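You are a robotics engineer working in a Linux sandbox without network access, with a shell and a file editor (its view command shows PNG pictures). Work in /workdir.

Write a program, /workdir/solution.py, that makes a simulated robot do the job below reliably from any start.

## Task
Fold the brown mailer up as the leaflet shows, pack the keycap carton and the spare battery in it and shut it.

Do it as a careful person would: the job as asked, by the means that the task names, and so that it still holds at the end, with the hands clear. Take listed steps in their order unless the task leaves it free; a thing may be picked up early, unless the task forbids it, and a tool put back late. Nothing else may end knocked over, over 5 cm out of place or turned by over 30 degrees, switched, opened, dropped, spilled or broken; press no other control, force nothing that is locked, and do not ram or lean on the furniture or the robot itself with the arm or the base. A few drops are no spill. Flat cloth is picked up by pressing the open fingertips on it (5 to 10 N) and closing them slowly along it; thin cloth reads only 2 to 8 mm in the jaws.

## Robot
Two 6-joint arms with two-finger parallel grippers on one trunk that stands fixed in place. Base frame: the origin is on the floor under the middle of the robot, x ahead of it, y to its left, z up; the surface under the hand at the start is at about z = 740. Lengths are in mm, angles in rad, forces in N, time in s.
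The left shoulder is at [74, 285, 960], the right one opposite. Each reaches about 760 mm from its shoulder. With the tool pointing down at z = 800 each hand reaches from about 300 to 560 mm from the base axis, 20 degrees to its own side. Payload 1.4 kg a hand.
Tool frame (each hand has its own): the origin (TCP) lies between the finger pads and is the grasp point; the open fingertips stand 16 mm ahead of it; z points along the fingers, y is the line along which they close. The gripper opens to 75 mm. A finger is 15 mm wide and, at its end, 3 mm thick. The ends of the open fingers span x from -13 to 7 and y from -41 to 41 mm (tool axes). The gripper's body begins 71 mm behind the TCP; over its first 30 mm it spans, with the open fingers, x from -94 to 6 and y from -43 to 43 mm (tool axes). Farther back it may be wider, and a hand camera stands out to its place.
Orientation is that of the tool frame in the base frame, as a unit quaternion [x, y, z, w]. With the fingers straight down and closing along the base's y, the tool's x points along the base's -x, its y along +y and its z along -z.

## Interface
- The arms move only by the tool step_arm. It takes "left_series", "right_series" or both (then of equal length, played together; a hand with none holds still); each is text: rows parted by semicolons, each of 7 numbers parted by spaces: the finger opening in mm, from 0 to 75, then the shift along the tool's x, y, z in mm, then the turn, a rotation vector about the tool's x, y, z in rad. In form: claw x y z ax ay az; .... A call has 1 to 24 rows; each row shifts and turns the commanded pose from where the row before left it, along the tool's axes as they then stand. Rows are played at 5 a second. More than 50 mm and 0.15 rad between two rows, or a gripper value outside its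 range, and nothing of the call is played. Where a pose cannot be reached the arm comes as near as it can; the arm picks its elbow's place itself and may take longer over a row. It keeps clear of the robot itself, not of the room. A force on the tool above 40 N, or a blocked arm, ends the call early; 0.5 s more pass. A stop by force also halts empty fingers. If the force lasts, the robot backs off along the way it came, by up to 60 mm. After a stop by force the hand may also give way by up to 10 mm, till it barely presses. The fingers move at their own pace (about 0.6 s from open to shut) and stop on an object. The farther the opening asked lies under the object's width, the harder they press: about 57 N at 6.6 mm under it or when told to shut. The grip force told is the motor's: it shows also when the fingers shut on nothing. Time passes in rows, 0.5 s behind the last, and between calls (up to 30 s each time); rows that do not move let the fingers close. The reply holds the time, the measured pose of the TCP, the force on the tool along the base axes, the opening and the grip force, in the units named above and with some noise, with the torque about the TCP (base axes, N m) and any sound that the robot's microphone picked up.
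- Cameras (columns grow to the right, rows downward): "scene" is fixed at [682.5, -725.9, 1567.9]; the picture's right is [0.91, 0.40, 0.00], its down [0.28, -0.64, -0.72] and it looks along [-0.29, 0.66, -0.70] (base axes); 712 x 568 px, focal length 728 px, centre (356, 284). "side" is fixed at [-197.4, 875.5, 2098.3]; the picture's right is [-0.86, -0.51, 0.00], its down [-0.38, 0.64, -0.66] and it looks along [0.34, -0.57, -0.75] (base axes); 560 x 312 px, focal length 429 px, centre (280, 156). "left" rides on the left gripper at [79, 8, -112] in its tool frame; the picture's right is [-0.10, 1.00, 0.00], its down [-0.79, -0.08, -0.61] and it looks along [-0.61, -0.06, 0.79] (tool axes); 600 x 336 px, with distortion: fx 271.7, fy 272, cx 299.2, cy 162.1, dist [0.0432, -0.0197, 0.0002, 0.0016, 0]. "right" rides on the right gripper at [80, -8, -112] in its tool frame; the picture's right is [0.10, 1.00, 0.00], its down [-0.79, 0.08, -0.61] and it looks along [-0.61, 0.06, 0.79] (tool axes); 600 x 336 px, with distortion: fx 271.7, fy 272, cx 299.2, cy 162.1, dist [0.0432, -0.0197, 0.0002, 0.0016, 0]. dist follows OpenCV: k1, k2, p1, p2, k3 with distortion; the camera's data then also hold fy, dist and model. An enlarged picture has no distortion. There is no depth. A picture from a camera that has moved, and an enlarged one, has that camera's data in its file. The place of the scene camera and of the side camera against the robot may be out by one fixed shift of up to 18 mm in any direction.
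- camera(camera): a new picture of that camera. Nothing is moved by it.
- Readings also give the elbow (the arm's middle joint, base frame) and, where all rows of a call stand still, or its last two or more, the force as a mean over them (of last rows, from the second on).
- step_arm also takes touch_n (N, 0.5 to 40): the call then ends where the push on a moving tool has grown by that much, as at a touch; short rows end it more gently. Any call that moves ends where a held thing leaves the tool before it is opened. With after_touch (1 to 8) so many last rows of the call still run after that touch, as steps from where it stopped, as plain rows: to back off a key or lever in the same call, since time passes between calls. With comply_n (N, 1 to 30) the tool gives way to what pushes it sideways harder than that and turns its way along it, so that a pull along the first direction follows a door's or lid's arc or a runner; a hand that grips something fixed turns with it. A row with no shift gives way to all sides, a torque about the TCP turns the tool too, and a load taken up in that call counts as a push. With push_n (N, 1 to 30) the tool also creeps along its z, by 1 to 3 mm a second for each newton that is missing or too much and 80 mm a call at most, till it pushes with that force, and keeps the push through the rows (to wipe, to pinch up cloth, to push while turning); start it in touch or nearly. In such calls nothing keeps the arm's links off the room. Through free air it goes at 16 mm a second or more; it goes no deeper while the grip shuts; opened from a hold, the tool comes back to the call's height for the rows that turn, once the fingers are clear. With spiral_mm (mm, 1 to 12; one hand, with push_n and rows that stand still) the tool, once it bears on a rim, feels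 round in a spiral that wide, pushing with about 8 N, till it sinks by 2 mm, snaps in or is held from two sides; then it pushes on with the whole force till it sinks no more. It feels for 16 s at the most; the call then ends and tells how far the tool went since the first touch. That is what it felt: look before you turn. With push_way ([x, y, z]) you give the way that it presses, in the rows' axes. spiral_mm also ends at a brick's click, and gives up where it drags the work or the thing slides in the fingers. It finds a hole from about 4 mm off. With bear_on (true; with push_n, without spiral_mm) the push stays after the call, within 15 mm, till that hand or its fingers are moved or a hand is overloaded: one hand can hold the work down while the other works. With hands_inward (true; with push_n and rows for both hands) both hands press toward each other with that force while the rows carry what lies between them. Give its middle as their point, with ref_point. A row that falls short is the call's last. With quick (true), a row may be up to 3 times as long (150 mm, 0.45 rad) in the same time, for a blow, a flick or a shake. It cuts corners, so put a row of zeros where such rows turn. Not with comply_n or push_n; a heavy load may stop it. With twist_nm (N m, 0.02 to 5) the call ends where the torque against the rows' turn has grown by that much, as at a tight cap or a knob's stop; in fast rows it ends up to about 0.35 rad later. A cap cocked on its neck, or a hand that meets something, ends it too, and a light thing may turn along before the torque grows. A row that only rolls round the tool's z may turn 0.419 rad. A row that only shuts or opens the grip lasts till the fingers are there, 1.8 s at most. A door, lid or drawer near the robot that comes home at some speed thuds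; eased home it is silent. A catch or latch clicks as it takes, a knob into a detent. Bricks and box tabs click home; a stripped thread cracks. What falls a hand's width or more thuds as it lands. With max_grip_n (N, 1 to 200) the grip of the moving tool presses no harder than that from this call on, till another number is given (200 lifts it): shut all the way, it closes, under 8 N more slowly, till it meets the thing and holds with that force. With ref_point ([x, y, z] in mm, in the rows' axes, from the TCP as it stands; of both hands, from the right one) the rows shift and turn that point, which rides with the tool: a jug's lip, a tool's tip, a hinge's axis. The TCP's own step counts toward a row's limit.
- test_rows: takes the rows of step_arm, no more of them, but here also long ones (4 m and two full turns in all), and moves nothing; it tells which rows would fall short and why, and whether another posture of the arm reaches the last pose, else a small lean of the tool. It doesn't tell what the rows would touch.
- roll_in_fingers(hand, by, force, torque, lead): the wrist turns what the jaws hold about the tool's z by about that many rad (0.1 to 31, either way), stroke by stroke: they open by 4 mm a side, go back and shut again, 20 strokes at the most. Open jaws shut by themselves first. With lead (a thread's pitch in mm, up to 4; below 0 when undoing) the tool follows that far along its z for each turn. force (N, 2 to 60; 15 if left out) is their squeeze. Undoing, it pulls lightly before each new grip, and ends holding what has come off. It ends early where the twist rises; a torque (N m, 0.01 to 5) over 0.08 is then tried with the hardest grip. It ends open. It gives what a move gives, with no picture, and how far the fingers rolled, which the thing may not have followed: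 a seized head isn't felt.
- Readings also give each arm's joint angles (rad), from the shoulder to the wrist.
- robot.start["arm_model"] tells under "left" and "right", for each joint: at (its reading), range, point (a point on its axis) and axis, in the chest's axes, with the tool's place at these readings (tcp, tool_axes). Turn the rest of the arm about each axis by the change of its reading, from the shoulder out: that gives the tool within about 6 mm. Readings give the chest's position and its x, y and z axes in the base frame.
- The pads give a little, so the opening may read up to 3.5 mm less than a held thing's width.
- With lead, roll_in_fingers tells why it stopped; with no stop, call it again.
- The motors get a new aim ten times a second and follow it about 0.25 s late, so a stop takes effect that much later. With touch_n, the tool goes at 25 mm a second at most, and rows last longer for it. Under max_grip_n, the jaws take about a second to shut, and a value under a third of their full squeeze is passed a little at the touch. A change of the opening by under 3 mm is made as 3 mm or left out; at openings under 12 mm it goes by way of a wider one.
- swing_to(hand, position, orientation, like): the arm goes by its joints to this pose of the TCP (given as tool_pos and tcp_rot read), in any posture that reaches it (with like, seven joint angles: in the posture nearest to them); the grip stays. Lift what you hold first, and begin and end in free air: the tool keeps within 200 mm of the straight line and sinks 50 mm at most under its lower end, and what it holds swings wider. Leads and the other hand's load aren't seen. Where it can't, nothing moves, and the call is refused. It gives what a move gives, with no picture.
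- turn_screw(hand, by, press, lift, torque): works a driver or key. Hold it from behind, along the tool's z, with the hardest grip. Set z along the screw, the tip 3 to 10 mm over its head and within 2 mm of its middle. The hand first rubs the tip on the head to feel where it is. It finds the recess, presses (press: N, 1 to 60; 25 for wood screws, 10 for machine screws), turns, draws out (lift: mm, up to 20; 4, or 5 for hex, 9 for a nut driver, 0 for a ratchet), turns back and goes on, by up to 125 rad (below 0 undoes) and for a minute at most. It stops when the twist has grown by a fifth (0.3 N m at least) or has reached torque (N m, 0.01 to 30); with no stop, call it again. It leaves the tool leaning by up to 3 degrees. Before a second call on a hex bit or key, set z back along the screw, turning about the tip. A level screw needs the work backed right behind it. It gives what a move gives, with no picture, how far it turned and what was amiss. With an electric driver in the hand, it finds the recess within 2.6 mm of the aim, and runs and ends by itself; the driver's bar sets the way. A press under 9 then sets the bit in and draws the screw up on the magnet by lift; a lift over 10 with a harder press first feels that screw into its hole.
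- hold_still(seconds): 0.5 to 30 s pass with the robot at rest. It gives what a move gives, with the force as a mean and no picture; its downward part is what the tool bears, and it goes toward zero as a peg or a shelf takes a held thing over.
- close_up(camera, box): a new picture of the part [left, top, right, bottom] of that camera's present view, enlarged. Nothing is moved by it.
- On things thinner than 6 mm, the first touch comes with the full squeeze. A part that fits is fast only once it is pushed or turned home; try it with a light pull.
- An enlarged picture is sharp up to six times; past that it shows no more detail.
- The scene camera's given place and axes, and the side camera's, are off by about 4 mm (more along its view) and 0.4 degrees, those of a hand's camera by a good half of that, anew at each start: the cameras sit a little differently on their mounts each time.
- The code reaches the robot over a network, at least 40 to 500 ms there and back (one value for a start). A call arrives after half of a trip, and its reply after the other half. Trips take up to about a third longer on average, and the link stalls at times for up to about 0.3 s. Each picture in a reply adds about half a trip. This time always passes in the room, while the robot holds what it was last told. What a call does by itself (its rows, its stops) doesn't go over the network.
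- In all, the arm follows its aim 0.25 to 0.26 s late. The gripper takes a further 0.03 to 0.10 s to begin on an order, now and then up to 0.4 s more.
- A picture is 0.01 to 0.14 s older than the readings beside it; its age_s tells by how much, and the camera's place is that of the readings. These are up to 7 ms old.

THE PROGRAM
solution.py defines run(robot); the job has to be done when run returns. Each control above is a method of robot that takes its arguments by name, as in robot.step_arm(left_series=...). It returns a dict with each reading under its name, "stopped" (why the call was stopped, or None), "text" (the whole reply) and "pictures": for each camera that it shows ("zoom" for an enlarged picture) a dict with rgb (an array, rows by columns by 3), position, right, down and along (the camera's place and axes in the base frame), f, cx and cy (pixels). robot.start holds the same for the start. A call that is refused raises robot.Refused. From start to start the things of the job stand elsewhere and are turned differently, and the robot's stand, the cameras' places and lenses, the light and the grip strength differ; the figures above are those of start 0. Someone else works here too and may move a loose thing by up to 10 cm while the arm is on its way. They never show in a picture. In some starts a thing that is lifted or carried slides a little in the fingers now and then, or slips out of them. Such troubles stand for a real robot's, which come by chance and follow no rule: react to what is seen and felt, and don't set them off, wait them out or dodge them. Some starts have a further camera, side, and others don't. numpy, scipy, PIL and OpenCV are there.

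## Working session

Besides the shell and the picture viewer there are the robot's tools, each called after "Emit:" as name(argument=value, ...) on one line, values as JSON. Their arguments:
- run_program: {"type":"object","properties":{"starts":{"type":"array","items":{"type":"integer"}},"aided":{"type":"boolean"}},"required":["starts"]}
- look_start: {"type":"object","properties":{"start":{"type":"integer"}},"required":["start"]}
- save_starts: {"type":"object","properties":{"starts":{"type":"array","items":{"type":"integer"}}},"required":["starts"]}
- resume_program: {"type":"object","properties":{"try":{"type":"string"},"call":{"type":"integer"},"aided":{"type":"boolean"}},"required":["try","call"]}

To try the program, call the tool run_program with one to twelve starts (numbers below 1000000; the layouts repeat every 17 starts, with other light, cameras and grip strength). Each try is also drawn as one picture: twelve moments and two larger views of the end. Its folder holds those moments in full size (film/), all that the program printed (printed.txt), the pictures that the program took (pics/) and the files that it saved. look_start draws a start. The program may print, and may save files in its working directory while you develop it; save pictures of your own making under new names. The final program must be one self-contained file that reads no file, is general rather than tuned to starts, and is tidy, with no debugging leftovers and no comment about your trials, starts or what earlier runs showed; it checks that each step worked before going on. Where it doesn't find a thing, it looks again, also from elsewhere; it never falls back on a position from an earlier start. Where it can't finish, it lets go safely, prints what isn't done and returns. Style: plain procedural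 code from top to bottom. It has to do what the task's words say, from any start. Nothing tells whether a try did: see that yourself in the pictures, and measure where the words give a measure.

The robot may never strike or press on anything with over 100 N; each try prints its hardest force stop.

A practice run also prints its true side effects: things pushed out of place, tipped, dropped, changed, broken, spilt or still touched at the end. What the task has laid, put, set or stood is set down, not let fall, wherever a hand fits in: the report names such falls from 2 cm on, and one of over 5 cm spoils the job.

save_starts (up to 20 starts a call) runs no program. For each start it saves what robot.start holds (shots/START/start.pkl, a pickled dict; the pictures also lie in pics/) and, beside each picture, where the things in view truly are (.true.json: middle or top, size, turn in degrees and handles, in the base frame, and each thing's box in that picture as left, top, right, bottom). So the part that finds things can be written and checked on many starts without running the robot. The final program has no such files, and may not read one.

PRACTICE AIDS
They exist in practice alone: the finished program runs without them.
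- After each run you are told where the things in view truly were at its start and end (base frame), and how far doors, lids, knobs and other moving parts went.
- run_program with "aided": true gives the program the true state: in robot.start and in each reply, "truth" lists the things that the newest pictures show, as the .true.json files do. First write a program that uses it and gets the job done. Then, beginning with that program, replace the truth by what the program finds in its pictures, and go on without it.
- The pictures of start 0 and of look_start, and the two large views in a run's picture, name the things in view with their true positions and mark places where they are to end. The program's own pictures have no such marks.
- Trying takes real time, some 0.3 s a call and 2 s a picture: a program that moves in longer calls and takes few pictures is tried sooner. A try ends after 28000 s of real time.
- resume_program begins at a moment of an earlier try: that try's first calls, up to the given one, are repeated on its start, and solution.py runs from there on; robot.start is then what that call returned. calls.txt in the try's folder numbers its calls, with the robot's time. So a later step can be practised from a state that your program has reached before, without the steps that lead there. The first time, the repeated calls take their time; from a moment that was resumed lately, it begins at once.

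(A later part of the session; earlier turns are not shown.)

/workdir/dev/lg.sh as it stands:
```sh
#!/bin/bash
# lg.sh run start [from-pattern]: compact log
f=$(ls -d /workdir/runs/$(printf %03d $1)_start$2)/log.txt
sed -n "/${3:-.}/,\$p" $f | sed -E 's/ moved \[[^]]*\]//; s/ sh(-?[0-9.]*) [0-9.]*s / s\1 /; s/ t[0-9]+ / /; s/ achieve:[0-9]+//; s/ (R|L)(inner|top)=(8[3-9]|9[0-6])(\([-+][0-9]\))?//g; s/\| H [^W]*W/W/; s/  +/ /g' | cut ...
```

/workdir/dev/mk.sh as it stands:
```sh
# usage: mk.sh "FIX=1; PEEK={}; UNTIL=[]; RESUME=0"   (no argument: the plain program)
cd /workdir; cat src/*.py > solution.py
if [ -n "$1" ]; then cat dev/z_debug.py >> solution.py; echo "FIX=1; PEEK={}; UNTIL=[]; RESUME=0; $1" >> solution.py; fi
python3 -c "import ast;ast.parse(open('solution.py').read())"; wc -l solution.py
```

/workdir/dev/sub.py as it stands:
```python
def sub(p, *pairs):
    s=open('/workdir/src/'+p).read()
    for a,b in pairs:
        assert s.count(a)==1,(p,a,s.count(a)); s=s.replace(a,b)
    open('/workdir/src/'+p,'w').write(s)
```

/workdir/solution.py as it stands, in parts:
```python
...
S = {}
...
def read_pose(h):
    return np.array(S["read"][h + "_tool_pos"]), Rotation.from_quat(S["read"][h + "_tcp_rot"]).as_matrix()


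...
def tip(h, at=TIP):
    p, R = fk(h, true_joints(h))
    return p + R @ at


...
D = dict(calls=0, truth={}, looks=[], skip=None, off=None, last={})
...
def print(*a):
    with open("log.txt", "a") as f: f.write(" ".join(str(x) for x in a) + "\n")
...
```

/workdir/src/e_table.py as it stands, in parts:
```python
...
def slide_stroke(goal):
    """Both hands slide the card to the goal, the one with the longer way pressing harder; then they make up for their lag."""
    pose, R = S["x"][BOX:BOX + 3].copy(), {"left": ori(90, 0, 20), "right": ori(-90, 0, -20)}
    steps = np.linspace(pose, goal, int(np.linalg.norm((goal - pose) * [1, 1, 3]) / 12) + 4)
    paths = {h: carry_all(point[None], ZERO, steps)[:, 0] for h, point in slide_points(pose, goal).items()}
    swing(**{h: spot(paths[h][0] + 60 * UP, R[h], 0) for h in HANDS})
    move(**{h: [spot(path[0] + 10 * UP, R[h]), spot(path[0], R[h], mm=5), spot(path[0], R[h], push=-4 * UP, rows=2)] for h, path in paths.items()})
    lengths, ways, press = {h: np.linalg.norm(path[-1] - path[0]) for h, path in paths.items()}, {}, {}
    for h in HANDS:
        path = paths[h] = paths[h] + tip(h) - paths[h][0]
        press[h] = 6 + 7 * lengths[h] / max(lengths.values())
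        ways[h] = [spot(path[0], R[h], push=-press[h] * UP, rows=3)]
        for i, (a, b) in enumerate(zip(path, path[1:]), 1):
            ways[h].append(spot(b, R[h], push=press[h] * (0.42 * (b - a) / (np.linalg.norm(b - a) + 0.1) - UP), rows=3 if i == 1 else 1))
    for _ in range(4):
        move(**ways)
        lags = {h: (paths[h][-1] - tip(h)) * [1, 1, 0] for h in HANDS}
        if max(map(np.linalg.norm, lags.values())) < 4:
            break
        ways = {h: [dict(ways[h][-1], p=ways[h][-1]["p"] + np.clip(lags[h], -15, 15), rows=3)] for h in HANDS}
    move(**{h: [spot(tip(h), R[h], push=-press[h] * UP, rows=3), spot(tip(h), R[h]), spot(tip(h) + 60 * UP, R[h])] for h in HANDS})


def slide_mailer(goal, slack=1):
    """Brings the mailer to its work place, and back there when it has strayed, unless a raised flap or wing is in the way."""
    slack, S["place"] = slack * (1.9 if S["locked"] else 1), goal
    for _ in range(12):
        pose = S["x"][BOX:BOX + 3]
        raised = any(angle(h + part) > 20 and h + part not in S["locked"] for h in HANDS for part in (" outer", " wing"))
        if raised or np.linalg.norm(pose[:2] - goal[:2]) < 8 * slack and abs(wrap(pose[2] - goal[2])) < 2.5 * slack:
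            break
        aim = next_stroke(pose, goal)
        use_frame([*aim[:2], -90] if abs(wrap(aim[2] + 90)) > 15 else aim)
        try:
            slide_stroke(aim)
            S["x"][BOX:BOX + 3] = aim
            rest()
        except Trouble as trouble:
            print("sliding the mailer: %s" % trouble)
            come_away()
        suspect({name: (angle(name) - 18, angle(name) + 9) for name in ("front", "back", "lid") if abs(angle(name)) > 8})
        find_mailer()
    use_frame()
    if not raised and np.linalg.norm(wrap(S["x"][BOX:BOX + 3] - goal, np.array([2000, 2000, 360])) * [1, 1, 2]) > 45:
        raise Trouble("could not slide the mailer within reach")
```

View /workdir/runs/097_start27/film.png

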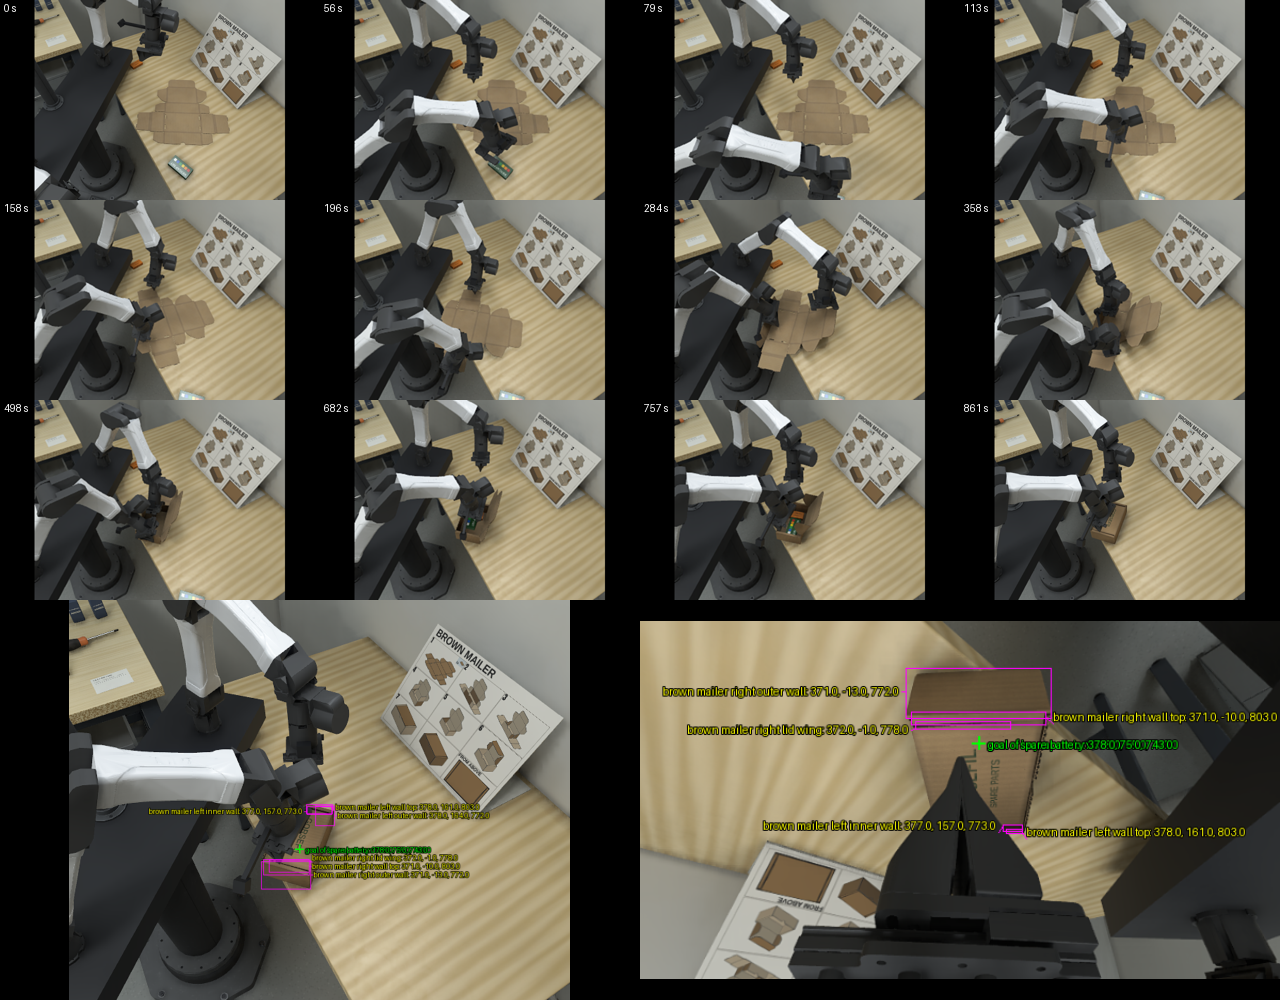

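```bash
cd /workdir && W=200 dev/lg.sh 96 29 | sed -n '1,26p'; ls runs/096_start29 | head -30 | tr '\n' ' '; grep -n -i "stop" runs/096_start29/calls.txt | cut -c1-300 | head; sed -n '28,36p' runs/096_start29/calls.txt | cut -c1-200
```

```text
== survey #0 t0
 box [ 504.3 -194.4 7.1] off [ 1.3 -0.4 0.1] joints [ 0.5 -0.1 0.1 -2.2 1. 2.5] [-0.3 -0.2 -0.1 -1.6 -1. 1.8] items [503. 342.7 16. ] [ 546.7 -409.3 48. ]
== handle battery put_aside #27 t45
== handle carton put_aside #27 t45
 look0 #30 make_room:1747 s0.68 box [ 504 -194 7] err [ 0.1 0.2 -0. ] 
== slide_mailer 17 #30 t45
 look1 #38 slide_mailer:1001 s0.69 box [ 459 -120 6] err [ 0.8 0.6 -0.6] 
 look2 #49 slide_mailer:1001 s0.67 box [ 434 -114 -22] err [-0.3 0.5 -0.7] 
 look3 #58 slide_mailer:1001 s0.72 box [410 -90 -51] err [ 1.2 0.2 -0.3] 
 look4 #67 slide_mailer:1001 s0.69 box [392 -77 -70] err [ 0.7 0.5 -0.4] 
 #70 stopped in row 14 (right hand): the force on the tool passed its limit at 40 N (the readings are from after the stop); the commanded pose is now the measured one
sliding the mailer: stopped in row 14 (right hand): the force on the tool passed its limit at 40 N (the readings are from after the stop); the commanded pose is now the measured one
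 anchored [-2. 1. -4.] [-1. 0. -3.] -> [ 2. -2. -0.] [ 3. 2. -2.]
 look5 #80 slide_mailer:1001 s0.67 box [389 -63 -87] err [ 0.3 -0.4 -0.1] 
 #83 stopped in row 9 (right hand): the force on the tool passed its limit at 40 N (the readings are from after the stop); the commanded pose is now the measured one
sliding the mailer: stopped in row 9 (right hand): the force on the tool passed its limit at 40 N (the readings are from after the stop); the commanded pose is now the measured one
 anchored [-0. 0. -1.] [-3. 0. -2.] -> [ 3. -3. -1.] [ 2. 2. -2.]
 look6 #93 slide_mailer:1001 s0.70 box [378 -62 -88] err [ 0.4 0.1 -0.2] 
 #96 stopped in row 9 (right hand): the force on the tool passed its limit at 40 N (the readings are from after the stop); the commanded pose is now the measured one
sliding the mailer: stopped in row 9 (right hand): the force on the tool passed its limit at 40 N (the readings are from after the stop); the commanded pose is now the measured one
 anchored [ 0. -1. -1.] [-4. -0. -3.] -> [ 4. -4. -1.] [ 1. 2. -2.]
 look7 #106 slide_mailer:1001 s0.71 box [369 -62 -89] err [ 0.8 -0.6 -0.4] 
 look8 #115 slide_mailer:1001 s0.76 box [346 -60 -92] err [ 0.3 0. -0.5] 
 look9 #124 slide_mailer:1001 s0.77 box [338 -60 -95] err [0.1 0.4 0.1] 
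== achieve fold the front wall R #124 t189
 look10 #134 raise_front:1097 s0.24 box [338 -61 -94] err [-2.9 1.3 -1.8] front=49(+4) W 65 -89 45 (-1.3 5.2 1.0) g63 lag 10 -1 -4
calls.txt ck_0.pkl ck_124.pkl ck_143.pkl ck_160.pkl ck_180.pkl ck_196.pkl ck_212.pkl ck_242.pkl ck_268.pkl ck_27.pkl ck_295.pkl ck_30.pkl ck_328.pkl ck_340.pkl ck_352.pkl film film.png log.txt looks.pkl pics printed.txt solution.py 28 48.5 s camera
29 48.7 s camera
30 48.9 s close_up
31 51.4 s step_arm
32 53.3 s step_arm
33 57.0 s step_arm
34 59.5 s step_arm
35 61.4 s step_arm
36 61.5 s camera
```

```bash
cd /workdir && bash dev/mk.sh 'FIX=0; CK="/workdir/runs/096_start29/ck_30.pkl"; UNTIL=["fold the front"]' && cat >> solution.py <<'E'
_send = send
def send(poses, **options):
    f = sys._getframe(1)
    while f and f.f_code.co_name != "slide_stroke": f = f.f_back
    if not f or "ways" not in f.f_locals or D.get("n", 0) > 24: return _send(poses, **options)
    for k in range(len(poses["left"])):
        stop = _send({h: rows[k:k + 1] for h, rows in poses.items()}, **options); D["n"] = D.get("n", 0) + 1
        r = S["read"]
        print(k, *[(h[0], tip(h).round(), "cmd", (S["command"][h][0] - read_pose(h)[0]).round(), "F", np.array(r[h + "_contact_force"]).round(), "T", np.array(r[h + "_wrist_torque"])) for h in ("right",)][0], "L", tip("left").round(), np.array(r["left_contact_force"]).round(), "q", np.round(r["right_joint angles"], 2).tolist() if k == 0 else "")
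        if stop: return stop
E
```

```text
1930 solution.py
```

Emit:
resume_program(try="096_start29", call=80, aided=true)

```text
start 29: the program ran to its end; ended at 174 s after 57 calls; force stops 1, the hardest at 40 N; side effects: none; picture: runs/098_start29/film.png
truly, at the start (base frame, mm): brown mailer middle [503.0, -194.0, 741.0], turned 7.0 degrees; keycap carton middle [546.0, -409.0, 748.0], turned -132.0 degrees; brown mailer inside top [503.0, -190.0, 743.0], turned 7.0 degrees; spare battery middle [499.0, 344.0, 749.0], turned 18.0 degrees; test card middle [130.0, 590.0, 850.0], turned 3.0 degrees; brown mailer left front ear middle [406.0, -290.0, 741.0], turned to -0.0 degrees (shut 90.0, open 0.0); pass stamp middle [0.0, 690.0, 889.0], turned 0.0 degrees; brown mailer left inner wall middle [319.0, -217.0, 741.0], turned to -0.0 degrees (shut 90.0, open 0.0); brown mailer left wall top middle [352.0, -213.0, 741.0], turned to -0.0 degrees (shut 90.0, open 0.0); brown mailer left outer wall middle [385.0, -209.0, 741.0], turned to -0.0 degrees (shut 90.0, open 0.0); brown mailer front wall middle [514.0, -277.0, 741.0], turned to 0.0 degrees (shut 90.0, open 0.0)
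truly, at the end (base frame, mm): brown mailer middle [339.0, -59.0, 741.0], turned -94.0 degrees; keycap carton middle [546.0, -409.0, 748.0], turned -132.0 degrees; brown mailer inside top [343.0, -60.0, 743.0], turned -94.0 degrees; spare battery middle [499.0, 344.0, 749.0], turned 18.0 degrees; brown mailer left outer wall middle [347.0, 59.0, 742.0], turned to 0.0 degrees (shut 90.0, open 0.0); brown mailer left wall top middle [349.0, 93.0, 742.0], turned to -0.1 degrees (shut 90.0, open 0.0); brown mailer right outer wall middle [331.0, -178.0, 742.0], turned to 0.0 degrees (shut 90.0, open 0.0); brown mailer right wall top middle [329.0, -212.0, 742.0], turned to -0.1 degrees (shut 90.0, open 0.0); brown mailer left front ear middle [263.0, 55.0, 742.0], turned to 0.2 degrees (shut 90.0, open 0.0); brown mailer right front ear middle [249.0, -162.0, 742.0], turned to 0.3 degrees (shut 90.0, open 0.0); brown mailer left inner wall middle [351.0, 126.0, 742.0], turned to 0.1 degrees (shut 90.0, open 0.0); brown mailer right inner wall middle [327.0, -245.0, 742.0], turned to 0.1 degrees (shut 90.0, open 0.0); brown mailer left back ear middle [429.0, 44.0, 742.0], turned to 0.2 degrees (shut 90.0, open 0.0); brown mailer right back ear middle [415.0, -173.0, 742.0], turned to 0.3 degrees (shut 90.0, open 0.0); brown mailer front wall middle [255.0, -54.0, 742.0], turned to 0.1 degrees (shut 90.0, open 0.0); brown mailer back wall middle [424.0, -65.0, 742.0], turned to 0.0 degrees (shut 90.0, open 0.0)
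truly, parts that move: brown mailer left front ear turns from 90 (shut) to 0 (open) degrees: -0 at the start, -0 to 0.2 on the way, 0.2 at the end; brown mailer left inner wall turns from 90 (shut) to 0 (open) degrees: -0 at the start, -0 to 0.2 on the way, 0.1 at the end; brown mailer left wall top turns from 90 (shut) to 0 (open) degrees: -0 at the start, -0.2 to -0 on the way, -0.1 at the end; brown mailer left outer wall turns from 90 (shut) to 0 (open) degrees: -0 at the start, -0 to 0.1 on the way, 0 at the end; brown mailer front wall turns from 90 (shut) to 0 (open) degrees: 0 at the start, -0.5 to 0.1 on the way, 0.1 at the end; brown mailer left back ear turns from 90 (shut) to 0 (open) degrees: 0 at the start, -0.1 to 0.3 on the way, 0.2 at the end; brown mailer back wall turns from 90 (shut) to 0 (open) degrees: -0 at the start, -0.1 to 0.1 on the way, 0 at the end; brown mailer left lid wing turns from 90 (shut) to 0 (open) degrees: 0 at the start, 0 to 0.5 on the way, 0.5 at the end
```

```bash
cd /workdir && cut -c1-190 runs/098_start29/log.txt | tr -s ' ' | head -50
```

```text
resumed slide_mailer 17 30 miss 199.6
 anchored [ 0. 0. -3.] [-0. 1. -0.] -> [-0. -0. -1.] [-1. -1. -1.]
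 look0 #39 t128 late:1900 sh0.70 0.6s box [388 -62 -87] moved [0 0 0] err [ 0. 0.3 -0.1] 
== slide_mailer 17 #39 t128
0 r [ 431. -258. 749.] cmd [-22. -6. -21.] F [ 2. 2. 11.] T [-0. 0. -0.1] L [393. 133. 745.] [ 1. -0. 8.] q [0.07, 0.62, 0.0, 1.94, 0.58, 1.24, -1.53]
1 r [ 430. -258. 749.] cmd [-29. -9. -25.] F [-1. 2. 12.] T [ 0. 0. -0.] L [393. 132. 745.] [ 0. -0. 9.] q 
2 r [ 430. -259. 749.] cmd [-35. -11. -29.] F [-0. 1. 15.] T [ 0. 0. -0.1] L [393. 132. 745.] [ 4. -1. 13.] q 
3 r [ 428. -258. 749.] cmd [-54. -9. -22.] F [ 6. -0. 12.] T [ 0.1 -0.1 0.1] L [390. 131. 745.] [ 2. 1. 10.] q 
4 r [ 423. -256. 748.] cmd [-72. -9. -21.] F [ 8. -0. 11.] T [ 0.1 -0.1 0. ] L [389. 132. 745.] [ 3. 0. 11.] q 
5 r [ 412. -256. 748.] cmd [-84. -8. -19.] F [ 6. 1. 12.] T [-0. -0.2 0. ] L [387. 132. 745.] [ 7. -0. 9.] q 
6 r [ 400. -256. 748.] cmd [-80. -8. -19.] F [ 8. -0. 15.] T [ 0.1 -0.3 0. ] L [384. 132. 745.] [ 5. -1. 6.] q 
7 r [ 390. -257. 748.] cmd [-80. -8. -17.] F [ 7. 0. 12.] T [ 0. -0.1 -0. ] L [380. 132. 745.] [ 7. -1. 8.] q 
8 r [ 380. -257. 747.] cmd [-81. -8. -16.] F [ 7. -1. 12.] T [-0. -0.1 0. ] L [376. 132. 745.] [5. 0. 7.] q 
9 r [ 368. -257. 747.] cmd [-80. -8. -14.] F [ 7. 0. 11.] T [ 0. -0.2 0. ] L [372. 132. 745.] [ 6. -1. 8.] q 
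10 r [ 358. -257. 747.] cmd [-80. -8. -13.] F [ 7. 1. 12.] T [-0. -0.1 0. ] L [369. 132. 745.] [ 6. -1. 8.] q 
11 r [ 345. -256. 747.] cmd [-78. -8. -12.] F [ 8. -1. 13.] T [-0.1 -0.1 0. ] L [364. 132. 745.] [ 6. -0. 7.] q 
0 r [ 336. -259. 745.] cmd [-52. -8. -13.] F [ 2. 0. 11.] T [ 0.1 -0.2 0. ] L [357. 134. 743.] [-1. 1. 5.] q [0.09, 0.41, 0.0, 2.31, 0.43, 1.25, -1.51]
1 r [ 337. -260. 745.] cmd [-31. -6. -12.] F [-1. 1. 10.] T [ 0. -0.1 -0.1] L [358. 134. 743.] [-2. -0. 3.] q 
2 r [ 339. -259. 745.] cmd [ -9. -6. -11.] F [-5. 0. 10.] T [ 0. -0.1 -0. ] L [360. 135. 743.] [-2. 0. 4.] q 
3 r [ 340. -258. 746.] cmd [-4. -2. -7.] F [-0. -1. 5.] T [ 0.1 -0. 0. ] L [360. 135. 743.] [-1. -1. 2.] q 
4 r [ 340. -258. 746.] cmd [ 2. 0. -3.] F [-3. 1. 3.] T [-0. -0. 0.] L [361. 134. 744.] [-3. 1. 0.] q 
5 r [ 341. -258. 746.] cmd [7. 2. 2.] F [-2. 0. 1.] T [-0.1 0. -0. ] L [364. 132. 745.] [-1. -0. -1.] q 
6 r [ 347. -256. 748.] cmd [7. 2. 4.] F [-1. -0. -1.] T [-0. 0.1 -0. ] L [365. 131. 776.] [-2. 0. -2.] q 
7 r [ 345. -256. 777.] cmd [5. 2. 5.] F [-2. 0. -1.] T [-0. -0.1 0. ] L [365. 131. 807.] [ 1. 0. -3.] q 
8 r [ 346. -255. 807.] cmd [3. 1. 5.] F [-1. -0. -2.] T [-0. -0.1 0. ] L [365. 132. 807.] [-1. -1. -1.] q 
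 look1 #66 t153 slide_mailer:1013 sh0.74 0.5s box [351 -62 -91] moved [13 -2 4] err [ 0.7 -0. -0.5] 
0 r [ 388. -261. 749.] cmd [-21. -6. -17.] F [ 1. 0. 11.] T [ 0. -0. -0.] L [329. 130. 745.] [ 0. -1. 9.] q [0.07, 0.5, 0.0, 2.15, 0.49, 1.24, -1.53]
1 r [ 387. -261. 749.] cmd [-27. -8. -20.] F [ 0. 2. 14.] T [ 0. 0. -0.] L [329. 130. 745.] [ 0. -1. 10.] q 
2 r [ 386. -261. 748.] cmd [-32. -10. -23.] F [-2. 2. 15.] T [ 0.1 -0.1 0. ] L [329. 130. 745.] [-1. -1. 11.] q 
3 r [ 383. -259. 748.] cmd [-53. -7. -21.] F [ 5. -1. 14.] T [ 0. -0.1 0.1] L [329. 131. 745.] [ 1. -3. 11.] q 
4 r [ 381. -258. 747.] cmd [-71. -7. -18.] F [ 7. -1. 13.] T [ 0.1 -0.1 0.1] L [328. 132. 744.] [ 2. -4. 11.] q 
5 r [ 375. -258. 748.] cmd [-84. -7. -15.] F [ 8. -1. 11.] T [ 0. -0.2 0. ] L [328. 133. 744.] [ 1. -4. 11.] q 
6 r [ 369. -257. 748.] cmd [-81. -7. -15.] F [ 8. 0. 10.] T [-0. 0.1 -0. ] L [328. 134. 744.] [ 1. -6. 9.] q 
7 r [ 361. -257. 747.] cmd [-79. -7. -14.] F [ 8. 0. 13.] T [-0. -0.2 -0. ] L [328. 135. 745.] [ 0. -5. 7.] q 
8 r [ 354. -257. 747.] cmd [-77. -7. -13.] F [ 7. -0. 13.] T [-0. -0.1 0. ] L [327. 136. 745.] [ 2. -4. 5.] q 
 look2 #82 t169 slide_mailer:1013 sh0.74 0.5s box [341 -60 -94] moved [3 0 1] err [ 0.9 -0.2 -0.1] 
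Stopped: stopping before achieve fold the front wall R. Not done: the front and back walls, the ears, the side walls, packing, shutting the lid.
 peek3 #87 end box [ 0 -1] +0 | H -116 -23 142 (-0 -0 1) W 113 -25 146 (0.0 0.2 -0.9) g8 lag -1 0 1
done t173 calls 87 real 49
```

```bash
cd /workdir && grep -c "^sliding the mailer" runs/09[346]_start*/log.txt | grep -v ":0" | tr '\n' ' '; python3 - <<'E'
exec(open('dev/sub.py').read())
sub('e_table.py', ('* [1, 1, 3]) / 12) + 4)', '* [1, 1, 3]) / 6) + 4)'))
E
bash dev/mk.sh 'FIX=0; CK="/workdir/runs/096_start29/ck_30.pkl"; UNTIL=["fold the front"]'
```

```text
runs/093_start23/log.txt:1 runs/094_start19/log.txt:1 runs/094_start22/log.txt:1 runs/094_start24/log.txt:3 runs/094_start26/log.txt:1 runs/094_start29/log.txt:3 runs/096_start12/log.txt:2 runs/096_start29/log.txt:3 1930 solution.py
```

Emit:
resume_program(try="096_start29", call=67, aided=true)

```text
start 29: the program ran to its end; ended at 156 s after 42 calls; force stops 0; side effects: none; picture: runs/099_start29/film.png
truly, at the start (base frame, mm): brown mailer middle [503.0, -194.0, 741.0], turned 7.0 degrees; keycap carton middle [546.0, -409.0, 748.0], turned -132.0 degrees; brown mailer inside top [503.0, -190.0, 743.0], turned 7.0 degrees; spare battery middle [499.0, 344.0, 749.0], turned 18.0 degrees; test card middle [130.0, 590.0, 850.0], turned 3.0 degrees; brown mailer left front ear middle [406.0, -290.0, 741.0], turned to -0.0 degrees (shut 90.0, open 0.0); pass stamp middle [0.0, 690.0, 889.0], turned 0.0 degrees; brown mailer left inner wall middle [319.0, -217.0, 741.0], turned to -0.0 degrees (shut 90.0, open 0.0); brown mailer left wall top middle [352.0, -213.0, 741.0], turned to -0.0 degrees (shut 90.0, open 0.0); brown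 mailer left outer wall middle [385.0, -209.0, 741.0], turned to -0.0 degrees (shut 90.0, open 0.0); brown mailer front wall middle [514.0, -277.0, 741.0], turned to 0.0 degrees (shut 90.0, open 0.0)
truly, at the end (base frame, mm): brown mailer middle [335.0, -60.0, 742.0], turned -94.0 degrees; keycap carton middle [546.0, -409.0, 748.0], turned -132.0 degrees; brown mailer inside top [339.0, -60.0, 743.0], turned -94.0 degrees; spare battery middle [499.0, 344.0, 749.0], turned 18.0 degrees; brown mailer left outer wall middle [344.0, 59.0, 742.0], turned to 0.0 degrees (shut 90.0, open 0.0); brown mailer left wall top middle [347.0, 93.0, 742.0], turned to -0.0 degrees (shut 90.0, open 0.0); brown mailer right outer wall middle [325.0, -179.0, 742.0], turned to 0.0 degrees (shut 90.0, open 0.0); brown mailer right wall top middle [323.0, -212.0, 742.0], turned to -0.1 degrees (shut 90.0, open 0.0); brown mailer left front ear middle [260.0, 55.0, 742.0], turned to 0.2 degrees (shut 90.0, open 0.0); brown mailer right front ear middle [243.0, -162.0, 742.0], turned to 0.3 degrees (shut 90.0, open 0.0); brown mailer left inner wall middle [349.0, 126.0, 741.0], turned to 0.0 degrees (shut 90.0, open 0.0); brown mailer right inner wall middle [320.0, -245.0, 741.0], turned to 0.1 degrees (shut 90.0, open 0.0); brown mailer left back ear middle [426.0, 42.0, 742.0], turned to 0.2 degrees (shut 90.0, open 0.0); brown mailer right back ear middle [409.0, -175.0, 742.0], turned to 0.3 degrees (shut 90.0, open 0.0); brown mailer front wall middle [251.0, -53.0, 742.0], turned to 0.1 degrees (shut 90.0, open 0.0); brown mailer back wall middle [419.0, -66.0, 742.0], turned to -0.0 degrees (shut 90.0, open 0.0)
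truly, parts that move: brown mailer left front ear turns from 90 (shut) to 0 (open) degrees: -0 at the start, -0 to 0.2 on the way, 0.2 at the end; brown mailer left inner wall turns from 90 (shut) to 0 (open) degrees: -0 at the start, -0 to 0.2 on the way, 0 at the end; brown mailer left wall top turns from 90 (shut) to 0 (open) degrees: -0 at the start, -0.2 to -0 on the way, -0 at the end; brown mailer left outer wall turns from 90 (shut) to 0 (open) degrees: -0 at the start, -0 to 0.1 on the way, 0 at the end; brown mailer front wall turns from 90 (shut) to 0 (open) degrees: 0 at the start, -0.5 to 0.1 on the way, 0.1 at the end; brown mailer left back ear turns from 90 (shut) to 0 (open) degrees: 0 at the start, -0.1 to 0.3 on the way, 0.2 at the end; brown mailer back wall turns from 90 (shut) to 0 (open) degrees: -0 at the start, -0.1 to 0.1 on the way, -0 at the end; brown mailer left lid wing turns from 90 (shut) to 0 (open) degrees: 0 at the start, 0 to 0.5 on the way, 0.5 at the end
```

```bash
cd /workdir && W=150 dev/lg.sh 99 29
```

```text
resumed slide_mailer 17 30 miss 219.4
 anchored [ 1. -2. -1.] [ 2. -1. 7.] -> [-1. 1. -2.] [3. 0. 4.]
 look0 #39 late:1900 s0.73 box [391 -77 -70] err [-0. 0.2 -0.4] 
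== slide_mailer 17 #39 t108
 look1 #49 slide_mailer:1013 s0.70 box [390 -60 -90] err [ 1.1 -0.4 -0.5] 
 look2 #58 slide_mailer:1013 s0.75 box [348 -61 -93] err [ 1.1 -0.1 -0.3] 
 look3 #67 slide_mailer:1013 s0.74 box [337 -60 -95] err [ 0.7 0.2 -0.8] 
Stopped: stopping before achieve fold the front wall R. Not done: the front and back walls, the ears, the side walls, packing, shutting the lid.
 peek4 #72 end box [ 0 -1] +1 W 115 -23 147 (-0.1 0.2 -0.9) g8 lag 0 -2 1
done calls 72 real 55
```

```bash
cd /workdir && sed -i 's/    for _ in range(12):\n        pose = S/XX/' src/e_table.py && python3 - <<'E'
exec(open('dev/sub.py').read())
sub('e_table.py', ('''    for _ in range(12):
        pose = S''', '''    for _ in range(16):
        pose = S'''))
E
cat src/b_model.py src/c_see.py
```

```text
# ---------------------------------------------------------------- the mailer's shape

def panel_outlines():
    """For each panel of the flat blank: its parent, a point on its crease, the way out from it and its outline."""
    def both_sides(half):
        return half + [(-x, y) for x, y in half[::-1]]

    panels = {
        "floor": (None, None, None, both_sides([(86, -54), (88.3, -54), (88.3, 54), (86, 54)])),
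        "front": ("floor", (0, -54), (0, -1), both_sides([(0.1, -103.6), (5.5, -105), (9.3, -109), (10.8, -114.7), (85, -114.7), (85, -54)])),
        "back": ("floor", (0, 54), (0, 1), both_sides([(85, 54), (85, 115)])),
        "lid": ("back", (0, 115), (0, 1), both_sides([(76.7, 115), (76.7, 220)])),
        "tuck": ("lid", (0, 220), (0, 1), both_sides([(73, 220), (73, 252), (71.3, 261), (66.5, 268.5), (59, 273.5), (50, 275.3)]))}
    ear = [(85, 57), (131.8, 57), (135, 60.4), (135, 97), (109.8, 111.4), (85, 112.9)]
    wing = [(76.7, 118), (86, 119.5), (94, 123.5), (102, 130), (129, 162.3), (129, 195.2), (76.7, 213.8)]
    inner = [(156.1, -51.4), (215.3, -48.4), (215.3, -38), (218, -36), (218, -21), (215.3, -19)]
    for sign, end in ((1, "right "), (-1, "left ")):
        for name, parent, outline in (
                ("front ear", "front", [(x, -y) for x, y in ear[::-1]]), ("back ear", "back", ear), ("wing", "lid", wing),
                ("outer", "floor", [(88.3, -55.4), (149.3, -55.4), (149.3, 55.4), (88.3, 55.4)]),
                ("top", end + "outer", [(149.3, -51.6), (156.1, -51.6), (156.1, 51.6), (149.3, 51.6)]),
                ("inner", end + "top", inner + [(x, -y) for x, y in inner[::-1]])):
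            panels[end + name] = parent, (sign * outline[0][0], 0), (sign, 0), [(sign * x, y) for x, y in outline][::sign]
    return panels


PANELS = panel_outlines()
NAMES = list(PANELS)
SLOTS = [[(sx * x, sy * y) for x, y in ((79.6, 17.2), (84.3, 17.2), (84.3, 39.8), (79.6, 39.8))][::-sx * sy] for sx in (-1, 1) for sy in (-1, 1)]


def border_points(ring, step=4):
    """Points along an outline, with the outward direction at each."""
    ring, points = np.array(ring, float), []
    for a, b in zip(ring, np.roll(ring, -1, 0)):
        count = int(np.linalg.norm(b - a) / step)
        points += [[*(a + (b - a) * (i + 0.5) / count), *unit(b - a)[::-1] * [1, -1]] for i in range(count)]
    return np.array(points)


def rim_table():
    """Rows of panel number, x, y, outward x, y and whether it is the panel's own crease; and masks of the panels' faces."""
    rows, faces = [], np.zeros((len(NAMES), 420, 460), np.uint8)
    for i, (name, (parent, at, out, outline)) in enumerate(PANELS.items()):
        cv2.fillPoly(faces[i], [np.round((np.array(outline) + [230, 130]) * 8).astype(np.int32)], 1, shift=3)
        for point in np.vstack([border_points(ring) for ring in [outline] + (SLOTS if parent is None else [])]):
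            if not any(abs((point[:2] - c[1]) @ c[2]) < 0.3 for c in PANELS.values() if c[0] == name):
                rows.append([i, *point, parent is not None and abs((point[:2] - at) @ out) < 0.3])
    return np.array(rows), faces


def carried_by():
    """carried[i, j] is 1 where panel i turns with the crease of panel j."""
    carried = np.eye(len(NAMES))
    for i, name in enumerate(NAMES[1:], 1):
        carried[i] += carried[NAMES.index(PANELS[name][0])]
    return carried[:, 1:]


RIM, FACES = rim_table()
CARRIED = carried_by()


def folded(angles, R=np.eye(3), p=ZERO):
    """Each panel's turn and shift for these crease angles; the flat card's middle plane is at z = 1.5."""
    poses = {"floor": (R, p)}
    for name, (parent, at, out, _) in list(PANELS.items())[1:]:
        Q, crease, (R, p) = turn([out[1], -out[0], 0], angles.get(name, 0)), np.array([*at, 1.5]), poses[parent]
        poses[name] = R @ Q, R @ (crease - Q @ crease) + p
    return poses


# ---------------------------------------------------------------- seeing
# One vector S["x"] holds all that is estimated: for each arm six errors each of its foot, its joints' readings and
# its camera's mount; six of the scene camera's mount; the mailer's x, y and yaw; and the angles of its creases.

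SLOT = {"left": 0, "right": 18, "scene": 36}
BOX = 42
CREASE = {name: BOX + 3 + i for i, name in enumerate(NAMES[1:])}
SIZE = BOX + 3 + len(CREASE)
FIRST_GUESS = np.r_[np.tile(np.eye(18)[4] * -0.75, 2), np.zeros(SIZE - 36)]
FIRST_DOUBT = np.array(([2, 2, 2.5, 0.2, 0.3, 0.2, 0.6, 0.35, 0.35, 2, 2, 2] + [2] * 3 + [0.15] * 3) * 2 + [12] * 3 + [0.5] * 3)
BINS = 8


def make_view(picture, camera):
    """A picture's colours as logarithms, where it shows the dark hands, its edges, and the camera's mount."""
    logs = cv2.GaussianBlur(np.log(picture["rgb"].astype(np.float32) + 8), (0, 0), 0.7)
    colour = np.dstack([logs.mean(2), 6 * (logs[..., 0] - logs[..., 1]), 4 * (logs[..., 1] - logs[..., 2])])
    smooth = cv2.GaussianBlur(colour, (0, 0), 1.5)
    tint = smooth[..., 1] / 6 + smooth[..., 2] / 4
    dark = cv2.morphologyEx(((smooth[..., 0] < 4.45) & (tint < 0.36)).astype(np.uint8), cv2.MORPH_OPEN, np.ones((5, 5)))
    view = dict(camera=camera, rgb=picture["rgb"], colour=colour, tint=tint, dark=cv2.dilate(dark, np.ones((9, 9))) > 0,
                f=np.array([picture["f"], picture.get("fy", picture["f"])]), centre=np.array([picture["cx"], picture["cy"]]),
                lens=picture.get("dist", [0] * 5), p=np.array(picture["position"], float), doubt=0.02,
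                R=np.column_stack([picture[axis] for axis in ("right", "down", "along")]))
    if camera in HANDS:
        p, R = read_pose(camera)
        view.update(q=true_joints(camera) - offsets(camera), p=R.T @ (view["p"] - p), R=R.T @ view["R"],
                    doubt=0.08 + 0.04 * np.linalg.norm(S["push"][camera]))
    return aim_view(view, S["x"])


def twist(axis, point):
    return np.radians(np.hstack([cross(point, axis), axis]))


def aim_view(view, x, own=np.zeros(6)):
    """Puts the camera where the estimate has it; notes how it moves with each of its parameters."""
    k = SLOT[view["camera"]]
    mount, p, R, twists = x[k:k + 6] + own, ZERO, np.eye(3), []
    if view["camera"] in HANDS:
        p, R, points, axes = chain(view["camera"], view["q"] + np.radians(x[k + 6:k + 12] + own), x[k:k + 6])
        mount, twists = x[k + 12:k + 18], [np.eye(3, 6), twist(np.eye(3), points[0]), twist(axes, points)]
    view["eye"] = p + R @ (view["p"] + mount[:3])
    view["axes"] = R @ rot(np.radians(mount[3:])) @ view["R"]
    view["twists"] = np.vstack(twists + [R.T @ np.eye(3, 6), twist(R.T, view["eye"])])
    return view


def project(view, points, hands=True):
    """Pixel positions, and whether they lie in the picture and, unless hands is false, clear of the dark hands."""
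    d = (points - view["eye"]) @ view["axes"]
    ahead = d[..., 2] > 0.5 * np.linalg.norm(d, axis=-1)
    x, y = np.moveaxis(d[..., :2] / np.where(ahead, d[..., 2], 1e4)[..., None], -1, 0)
    k1, k2, p1, p2, k3 = view["lens"]
    r2 = x * x + y * y
    scale = 1 + r2 * (k1 + r2 * (k2 + r2 * k3)) + 2 * (p1 * y + p2 * x)
    uv = view["centre"] + view["f"] * np.stack([x * scale + p2 * r2, y * scale + p1 * r2], -1)
    inside = (uv > 3).all(-1) & (uv < np.array(view["dark"].shape[::-1]) - 3).all(-1)
    return uv, ahead & inside & ~(hands & view["dark"][pixel(view, uv)])


def pixel(view, uv):
    rows, columns = view["dark"].shape
    return np.clip(uv[..., 1], 0, rows - 1).astype(int), np.clip(uv[..., 0], 0, columns - 1).astype(int)


def sample(image, uv):
    flat = uv.reshape(-1, 2).astype(np.float32) - 0.5
    padded = np.vstack([flat, np.zeros((500 - len(flat) % 500, 2), np.float32)]).reshape(-1, 500, 2)
    values = cv2.remap(image, padded[..., 0], padded[..., 1], cv2.INTER_LINEAR, borderMode=cv2.BORDER_REPLICATE)
    return values.reshape(-1, *image.shape[2:])[:len(flat)].reshape(uv.shape[:-1] + image.shape[2:])


def panel_poses(x):
    poses = folded({name: x[i] for name, i in CREASE.items()}, turn(UP, x[BOX + 2]), np.array([x[BOX], x[BOX + 1], TABLE]))
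    return np.array([R for R, _ in poses.values()]), np.array([p for _, p in poses.values()])


def visible_edges(x, eye):
    """The cut edges and bent creases that can be seen from eye: their panels, points and directions."""
    Q, t = panel_poses(x)
    panel, crease = RIM[:, 0].astype(int), RIM[:, 5] > 0
    local_eye = np.einsum("pji,pj->pi", Q, eye - t) - 1.5 * UP
    flat, out = np.c_[RIM[:, 1:3], 0 * panel], np.c_[RIM[:, 3:5], 0 * panel]
    sight = local_eye[panel] - flat
    near, facing = np.sign(sight[:, 2:]) * UP, (sight * out).sum(1)
    bend = np.radians(x[BOX + 2 + panel]) * crease
    outside = (sight[:, 2] < 0) | (facing * np.sin(bend) > sight[:, 2] * np.cos(bend))
    corner = out * np.sin(bend / 2)[:, None] - UP * np.cos(bend / 2)[:, None]
    groups = [(~crease, near), (~crease & (facing > 0), -near), ((bend > 0.7) & outside, corner)]
    index = np.concatenate([np.flatnonzero(use) for use, _ in groups])
    panel, flat = panel[index], flat[index] + 1.5 * (UP + np.vstack([off[use] for use, off in groups]))
    points = np.einsum("nij,nj->ni", Q[panel], flat) + t[panel]
    rays = (points - eye) @ Q
    share = -local_eye[:, 2:] / np.where(abs(rays[..., 2]) < 1e-6, 1e-6, rays[..., 2])
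    hit = np.clip(local_eye[:, None, :2] + share[..., None] * rays[..., :2] + [230.5, 130.5], 0, [459, 419]).astype(int)
    before = (share > 0) & ((1 - share) * np.linalg.norm(points - eye, axis=1) > 4) & (abs(local_eye[:, 2:] + rays[..., 2]) > 1.6)
    seen = ~(before & (FACES[np.arange(len(Q))[:, None], hit[..., 1], hit[..., 0]] > 0)).any(0)
    seen &= ~np.array(["ear" in name and x[CREASE[name.split()[0] + " inner"]] > 70 for name in NAMES])[panel] & (points[:, 2] > TABLE - 0.5)
    return panel[seen], points[seen], np.einsum("nij,nj->ni", Q[panel], cross(UP, out[index]))[seen]


def in_picture(view, x):
    """The visible edge points that fall in the picture, with their pixels and their directions there."""
    panel, points, along = visible_edges(x, view["eye"])
    uv, ok = project(view, points)
    step = project(view, points[ok] + along[ok])[0] - uv[ok]
    return panel[ok], points[ok], uv[ok], step / (np.linalg.norm(step, axis=1)[:, None] + 1e-9)


def edge_offsets(view, uv, along, width):
    """How far across each of the model's edges the picture shows one, within about width pixels; and how surely."""
    offsets_tried = np.arange(-np.ceil(3 * width) - 1, np.ceil(3 * width) + 1.1, 0.5)
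    probes = uv[:, None] + offsets_tried[:, None] * (along[:, ::-1] * [1, -1])[:, None]
    profile = sum(sample(view["colour"], probes + k * along[:, None]) for k in (-2, 0, 2)) / 3
    strength = np.linalg.norm(profile[:, 4:] - profile[:, :-4], axis=2) * ~view["dark"][pixel(view, probes[:, 2:-2])]
    strength = np.minimum(strength, 0.5) ** 2
    weight = (strength / (strength.max(1, keepdims=True) + 0.01)) ** 1.5 * np.exp(-0.5 * (offsets_tried[2:-2] / width) ** 2)
    total = weight.sum(1)
    return weight @ offsets_tried[2:-2] / (total + 1e-9), total / (total + 0.3)


def edge_rows(view, x, width, seen_at=None):
    """The edges' misses in pixels, their weights, and how they change with the estimate."""
    panel, points, uv, along = in_picture(view, x)
    across = along[:, ::-1] * [1, -1]
    if seen_at is None:
        miss, weight = edge_offsets(view, uv, along, width)
        weight = weight / np.sqrt(1 + (2 * miss / width) ** 2)
    else:
        miss, weight = ((project(view, carry(points, x[BOX:BOX + 3], seen_at))[0] - uv) * across).sum(1), np.ones(len(uv))
    slope = np.stack([((project(view, points + 0.1 * e)[0] - uv) * across).sum(1) for e in np.eye(3)], 1) * 10
    wrench = np.hstack([slope, cross(points, slope)])
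    Q, t = panel_poses(x)
    creases = [twist(Q[i] @ [out[1], -out[0], 0], Q[i] @ [*at, 1.5] + t[i]) for i, (_, at, out, _) in list(enumerate(PANELS.values()))[1:]]
    J, k = np.zeros((len(uv), SIZE)), SLOT[view["camera"]]
    J[:, k:k + len(view["twists"])] = -wrench @ view["twists"].T
    J[:, BOX:BOX + 3] = np.c_[slope[:, :2], wrench @ twist(UP, t[0])]
    J[:, BOX + 3:] = wrench @ np.array(creases).T * CARRIED[panel]
    return J, miss, weight / max(width, 2) ** 2


def carry(points, old, new):
    """Points that ride along as the mailer goes from one pose to another."""
    return (points - [old[0], old[1], 0]) @ turn(UP, new[2] - old[2]).T + [new[0], new[1], 0]


def fit(views, doubt, widths=(3, 3, 2, 2, 1.5, 1.5, 1, 1, 1), learn=False):
    """Draws the estimate onto the pictures' edges; doubt is how far the mailer's pose and angles may be out."""
    count = SIZE + 6 * len(views)
    prior = np.diag(1 / np.r_[np.ones(BOX), doubt, np.repeat([view["doubt"] for view in views], 6)] ** 2)
    prior[:BOX, :BOX] = np.linalg.inv(S["doubt"])
    first = np.r_[S["x"], np.zeros(count - SIZE)]
    x = first.copy()
    for width in widths:
        H, pull = prior.copy(), prior @ (first - x)
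        for i, view in enumerate(views):
            own, k = slice(SIZE + 6 * i, SIZE + 6 * i + 6), SLOT[view["camera"]] + 6 * (view["camera"] in HANDS)
            rows, miss, weight = edge_rows(aim_view(view, x, x[own]), x, width, view.get("seen at") if width > 4 else None)
            J = np.hstack([rows, np.zeros((len(rows), count - SIZE))])
            J[:, own] = rows[:, k:k + 6]
            H += J.T @ (J * weight[:, None])
            pull += J.T @ (weight * miss)
        x += np.linalg.solve(H, pull)
    spread = np.linalg.inv(H)
    S["x"][BOX:] = x[BOX:SIZE]
    if learn:
        S["x"][:BOX], S["doubt"] = x[:BOX], spread[:BOX, :BOX]
    return np.sqrt(np.diag(spread))[BOX:SIZE]


def evidence(view, reach):
    """For each direction, from -1 to 1 at each pixel: does an edge run that way within reach pixels?"""
    if reach not in view:
        smooth = cv2.GaussianBlur(view["colour"], (0, 0), 0.8)
        dx, dy = cv2.Sobel(smooth, -1, 1, 0) / 8, cv2.Sobel(smooth, -1, 0, 1) / 8
        xx, xy, yy = [cv2.GaussianBlur((a * b).sum(2) * ~view["dark"], (0, 0), 1.2) for a, b in ((dx, dx), (dx, dy), (dy, dy))]
        maps = []
        for c, s in zip(*cos_sin(np.arange(BINS) * 360 / BINS)):
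            lined_up = np.sqrt(np.maximum(float(c) * (yy - xx) - 2 * float(s) * xy - 0.6 * (xx + yy), 0) / 0.4)
            near = cv2.dilate(lined_up, cv2.getStructuringElement(cv2.MORPH_ELLIPSE, (2 * reach - 1,) * 2))
            maps.append(cv2.GaussianBlur(np.clip(np.log2(near / 0.025 + 1e-3), -1, 1), (0, 0), 0.5 * reach))
        view[reach] = np.array(maps)
    return view[reach]


def direction_bin(along):
    return np.round(np.arctan2(along[..., 1], along[..., 0]) / np.pi * BINS).astype(int) % BINS


def agreement(views, x, reach=2):
    """For each panel, the edge evidence along it and the number of its points in view."""
    total, count = np.zeros(len(NAMES)), np.zeros(len(NAMES))
    for view in views:
        panel, _, uv, along = in_picture(view, x)
        total += np.bincount(panel, evidence(view, reach)[(direction_bin(along), *pixel(view, uv))], len(NAMES))
        count += np.bincount(panel, minlength=len(NAMES))
    return total, count


def top_view(view, image, grid):
    uv, ok = project(view, grid)
    return sample(image, uv), ok


def table_grid(height, cell):
    x, y = np.meshgrid(np.arange(0, 900, cell), np.arange(-750, 750, cell), indexing="ij")
    return np.dstack([x, y, np.full(x.shape, TABLE + height)])


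def outline_scores(view, yaws, cell=4):
    """How well the flat blank's outline fits this picture, for each yaw and each place of its middle on the table."""
    colour, ok = top_view(view, cv2.GaussianBlur(view["colour"], (0, 0), 1), table_grid(2, cell))
    card = cv2.GaussianBlur(colour @ np.float32([-0.5, 1, -0.5]), (0, 0), 1)
    slope = np.dstack([cv2.Sobel(card, -1, 0, 1), cv2.Sobel(card, -1, 1, 0)]) / 8
    slope *= (cv2.erode(ok.astype(np.uint8), np.ones((3, 3))) / (np.linalg.norm(slope, axis=2) + 0.03))[..., None]
    blank, scores = np.pad(FACES.max(0), ((160, 0), (60, 60))).astype(np.float32), []
    blank = cv2.resize(cv2.morphologyEx(blank, cv2.MORPH_CLOSE, np.ones((5, 5))), None, fx=1 / cell, fy=1 / cell, interpolation=cv2.INTER_AREA).T
    for yaw in yaws:
        turned = cv2.warpAffine(blank, cv2.getRotationMatrix2D((len(blank) // 2,) * 2, float(yaw), 1), blank.shape)
        edges = [cv2.Sobel(turned, -1, 0, 1) / 8, cv2.Sobel(turned, -1, 1, 0) / 8]
        scores.append(sum(cv2.filter2D(slope[..., i], -1, edges[i], borderType=cv2.BORDER_CONSTANT) for i in (0, 1)))
    return np.array(scores)


def best_pose(scores, yaws, cell=4):
    k, i, j = np.unravel_index(scores.argmax(), scores.shape)
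    return np.array([i * cell, j * cell - 750, yaws[k]], float)


def find_blank(views):
    """Searches the whole table for the flat blank, and notes where each picture alone would put it."""
    yaws = np.arange(-180, 180, 4)
    total = sum(np.array([cv2.dilate(layer, np.ones((9, 9))) for layer in outline_scores(view, yaws)]) for view in views)
    S["x"][BOX:BOX + 3] = best_pose(total, yaws)
    return total.max() / total[abs(wrap(yaws - S["x"][BOX + 2])) > 20].max()


def fit_blank(views):
    """Fits the flat blank's pose, and with it what is wrong in the joints' readings and the cameras' mounts."""
    pose, yaws = S["x"][BOX:BOX + 3], S["x"][BOX + 2] + np.arange(-10, 11, 2)
    nearby = np.linalg.norm(table_grid(0, 4)[..., :2] - pose[:2], axis=2) < 60
    for view in views:
        view["seen at"] = best_pose(outline_scores(aim_view(view, S["x"]), yaws) * nearby, yaws)
    fit(views, np.r_[50, 50, 10, np.full(len(CREASE), 0.1)], (5, 4, 4, 4, 3, 3, 3, 2, 2, 1.5, 1.5, 1, 1, 1), learn=True)
```

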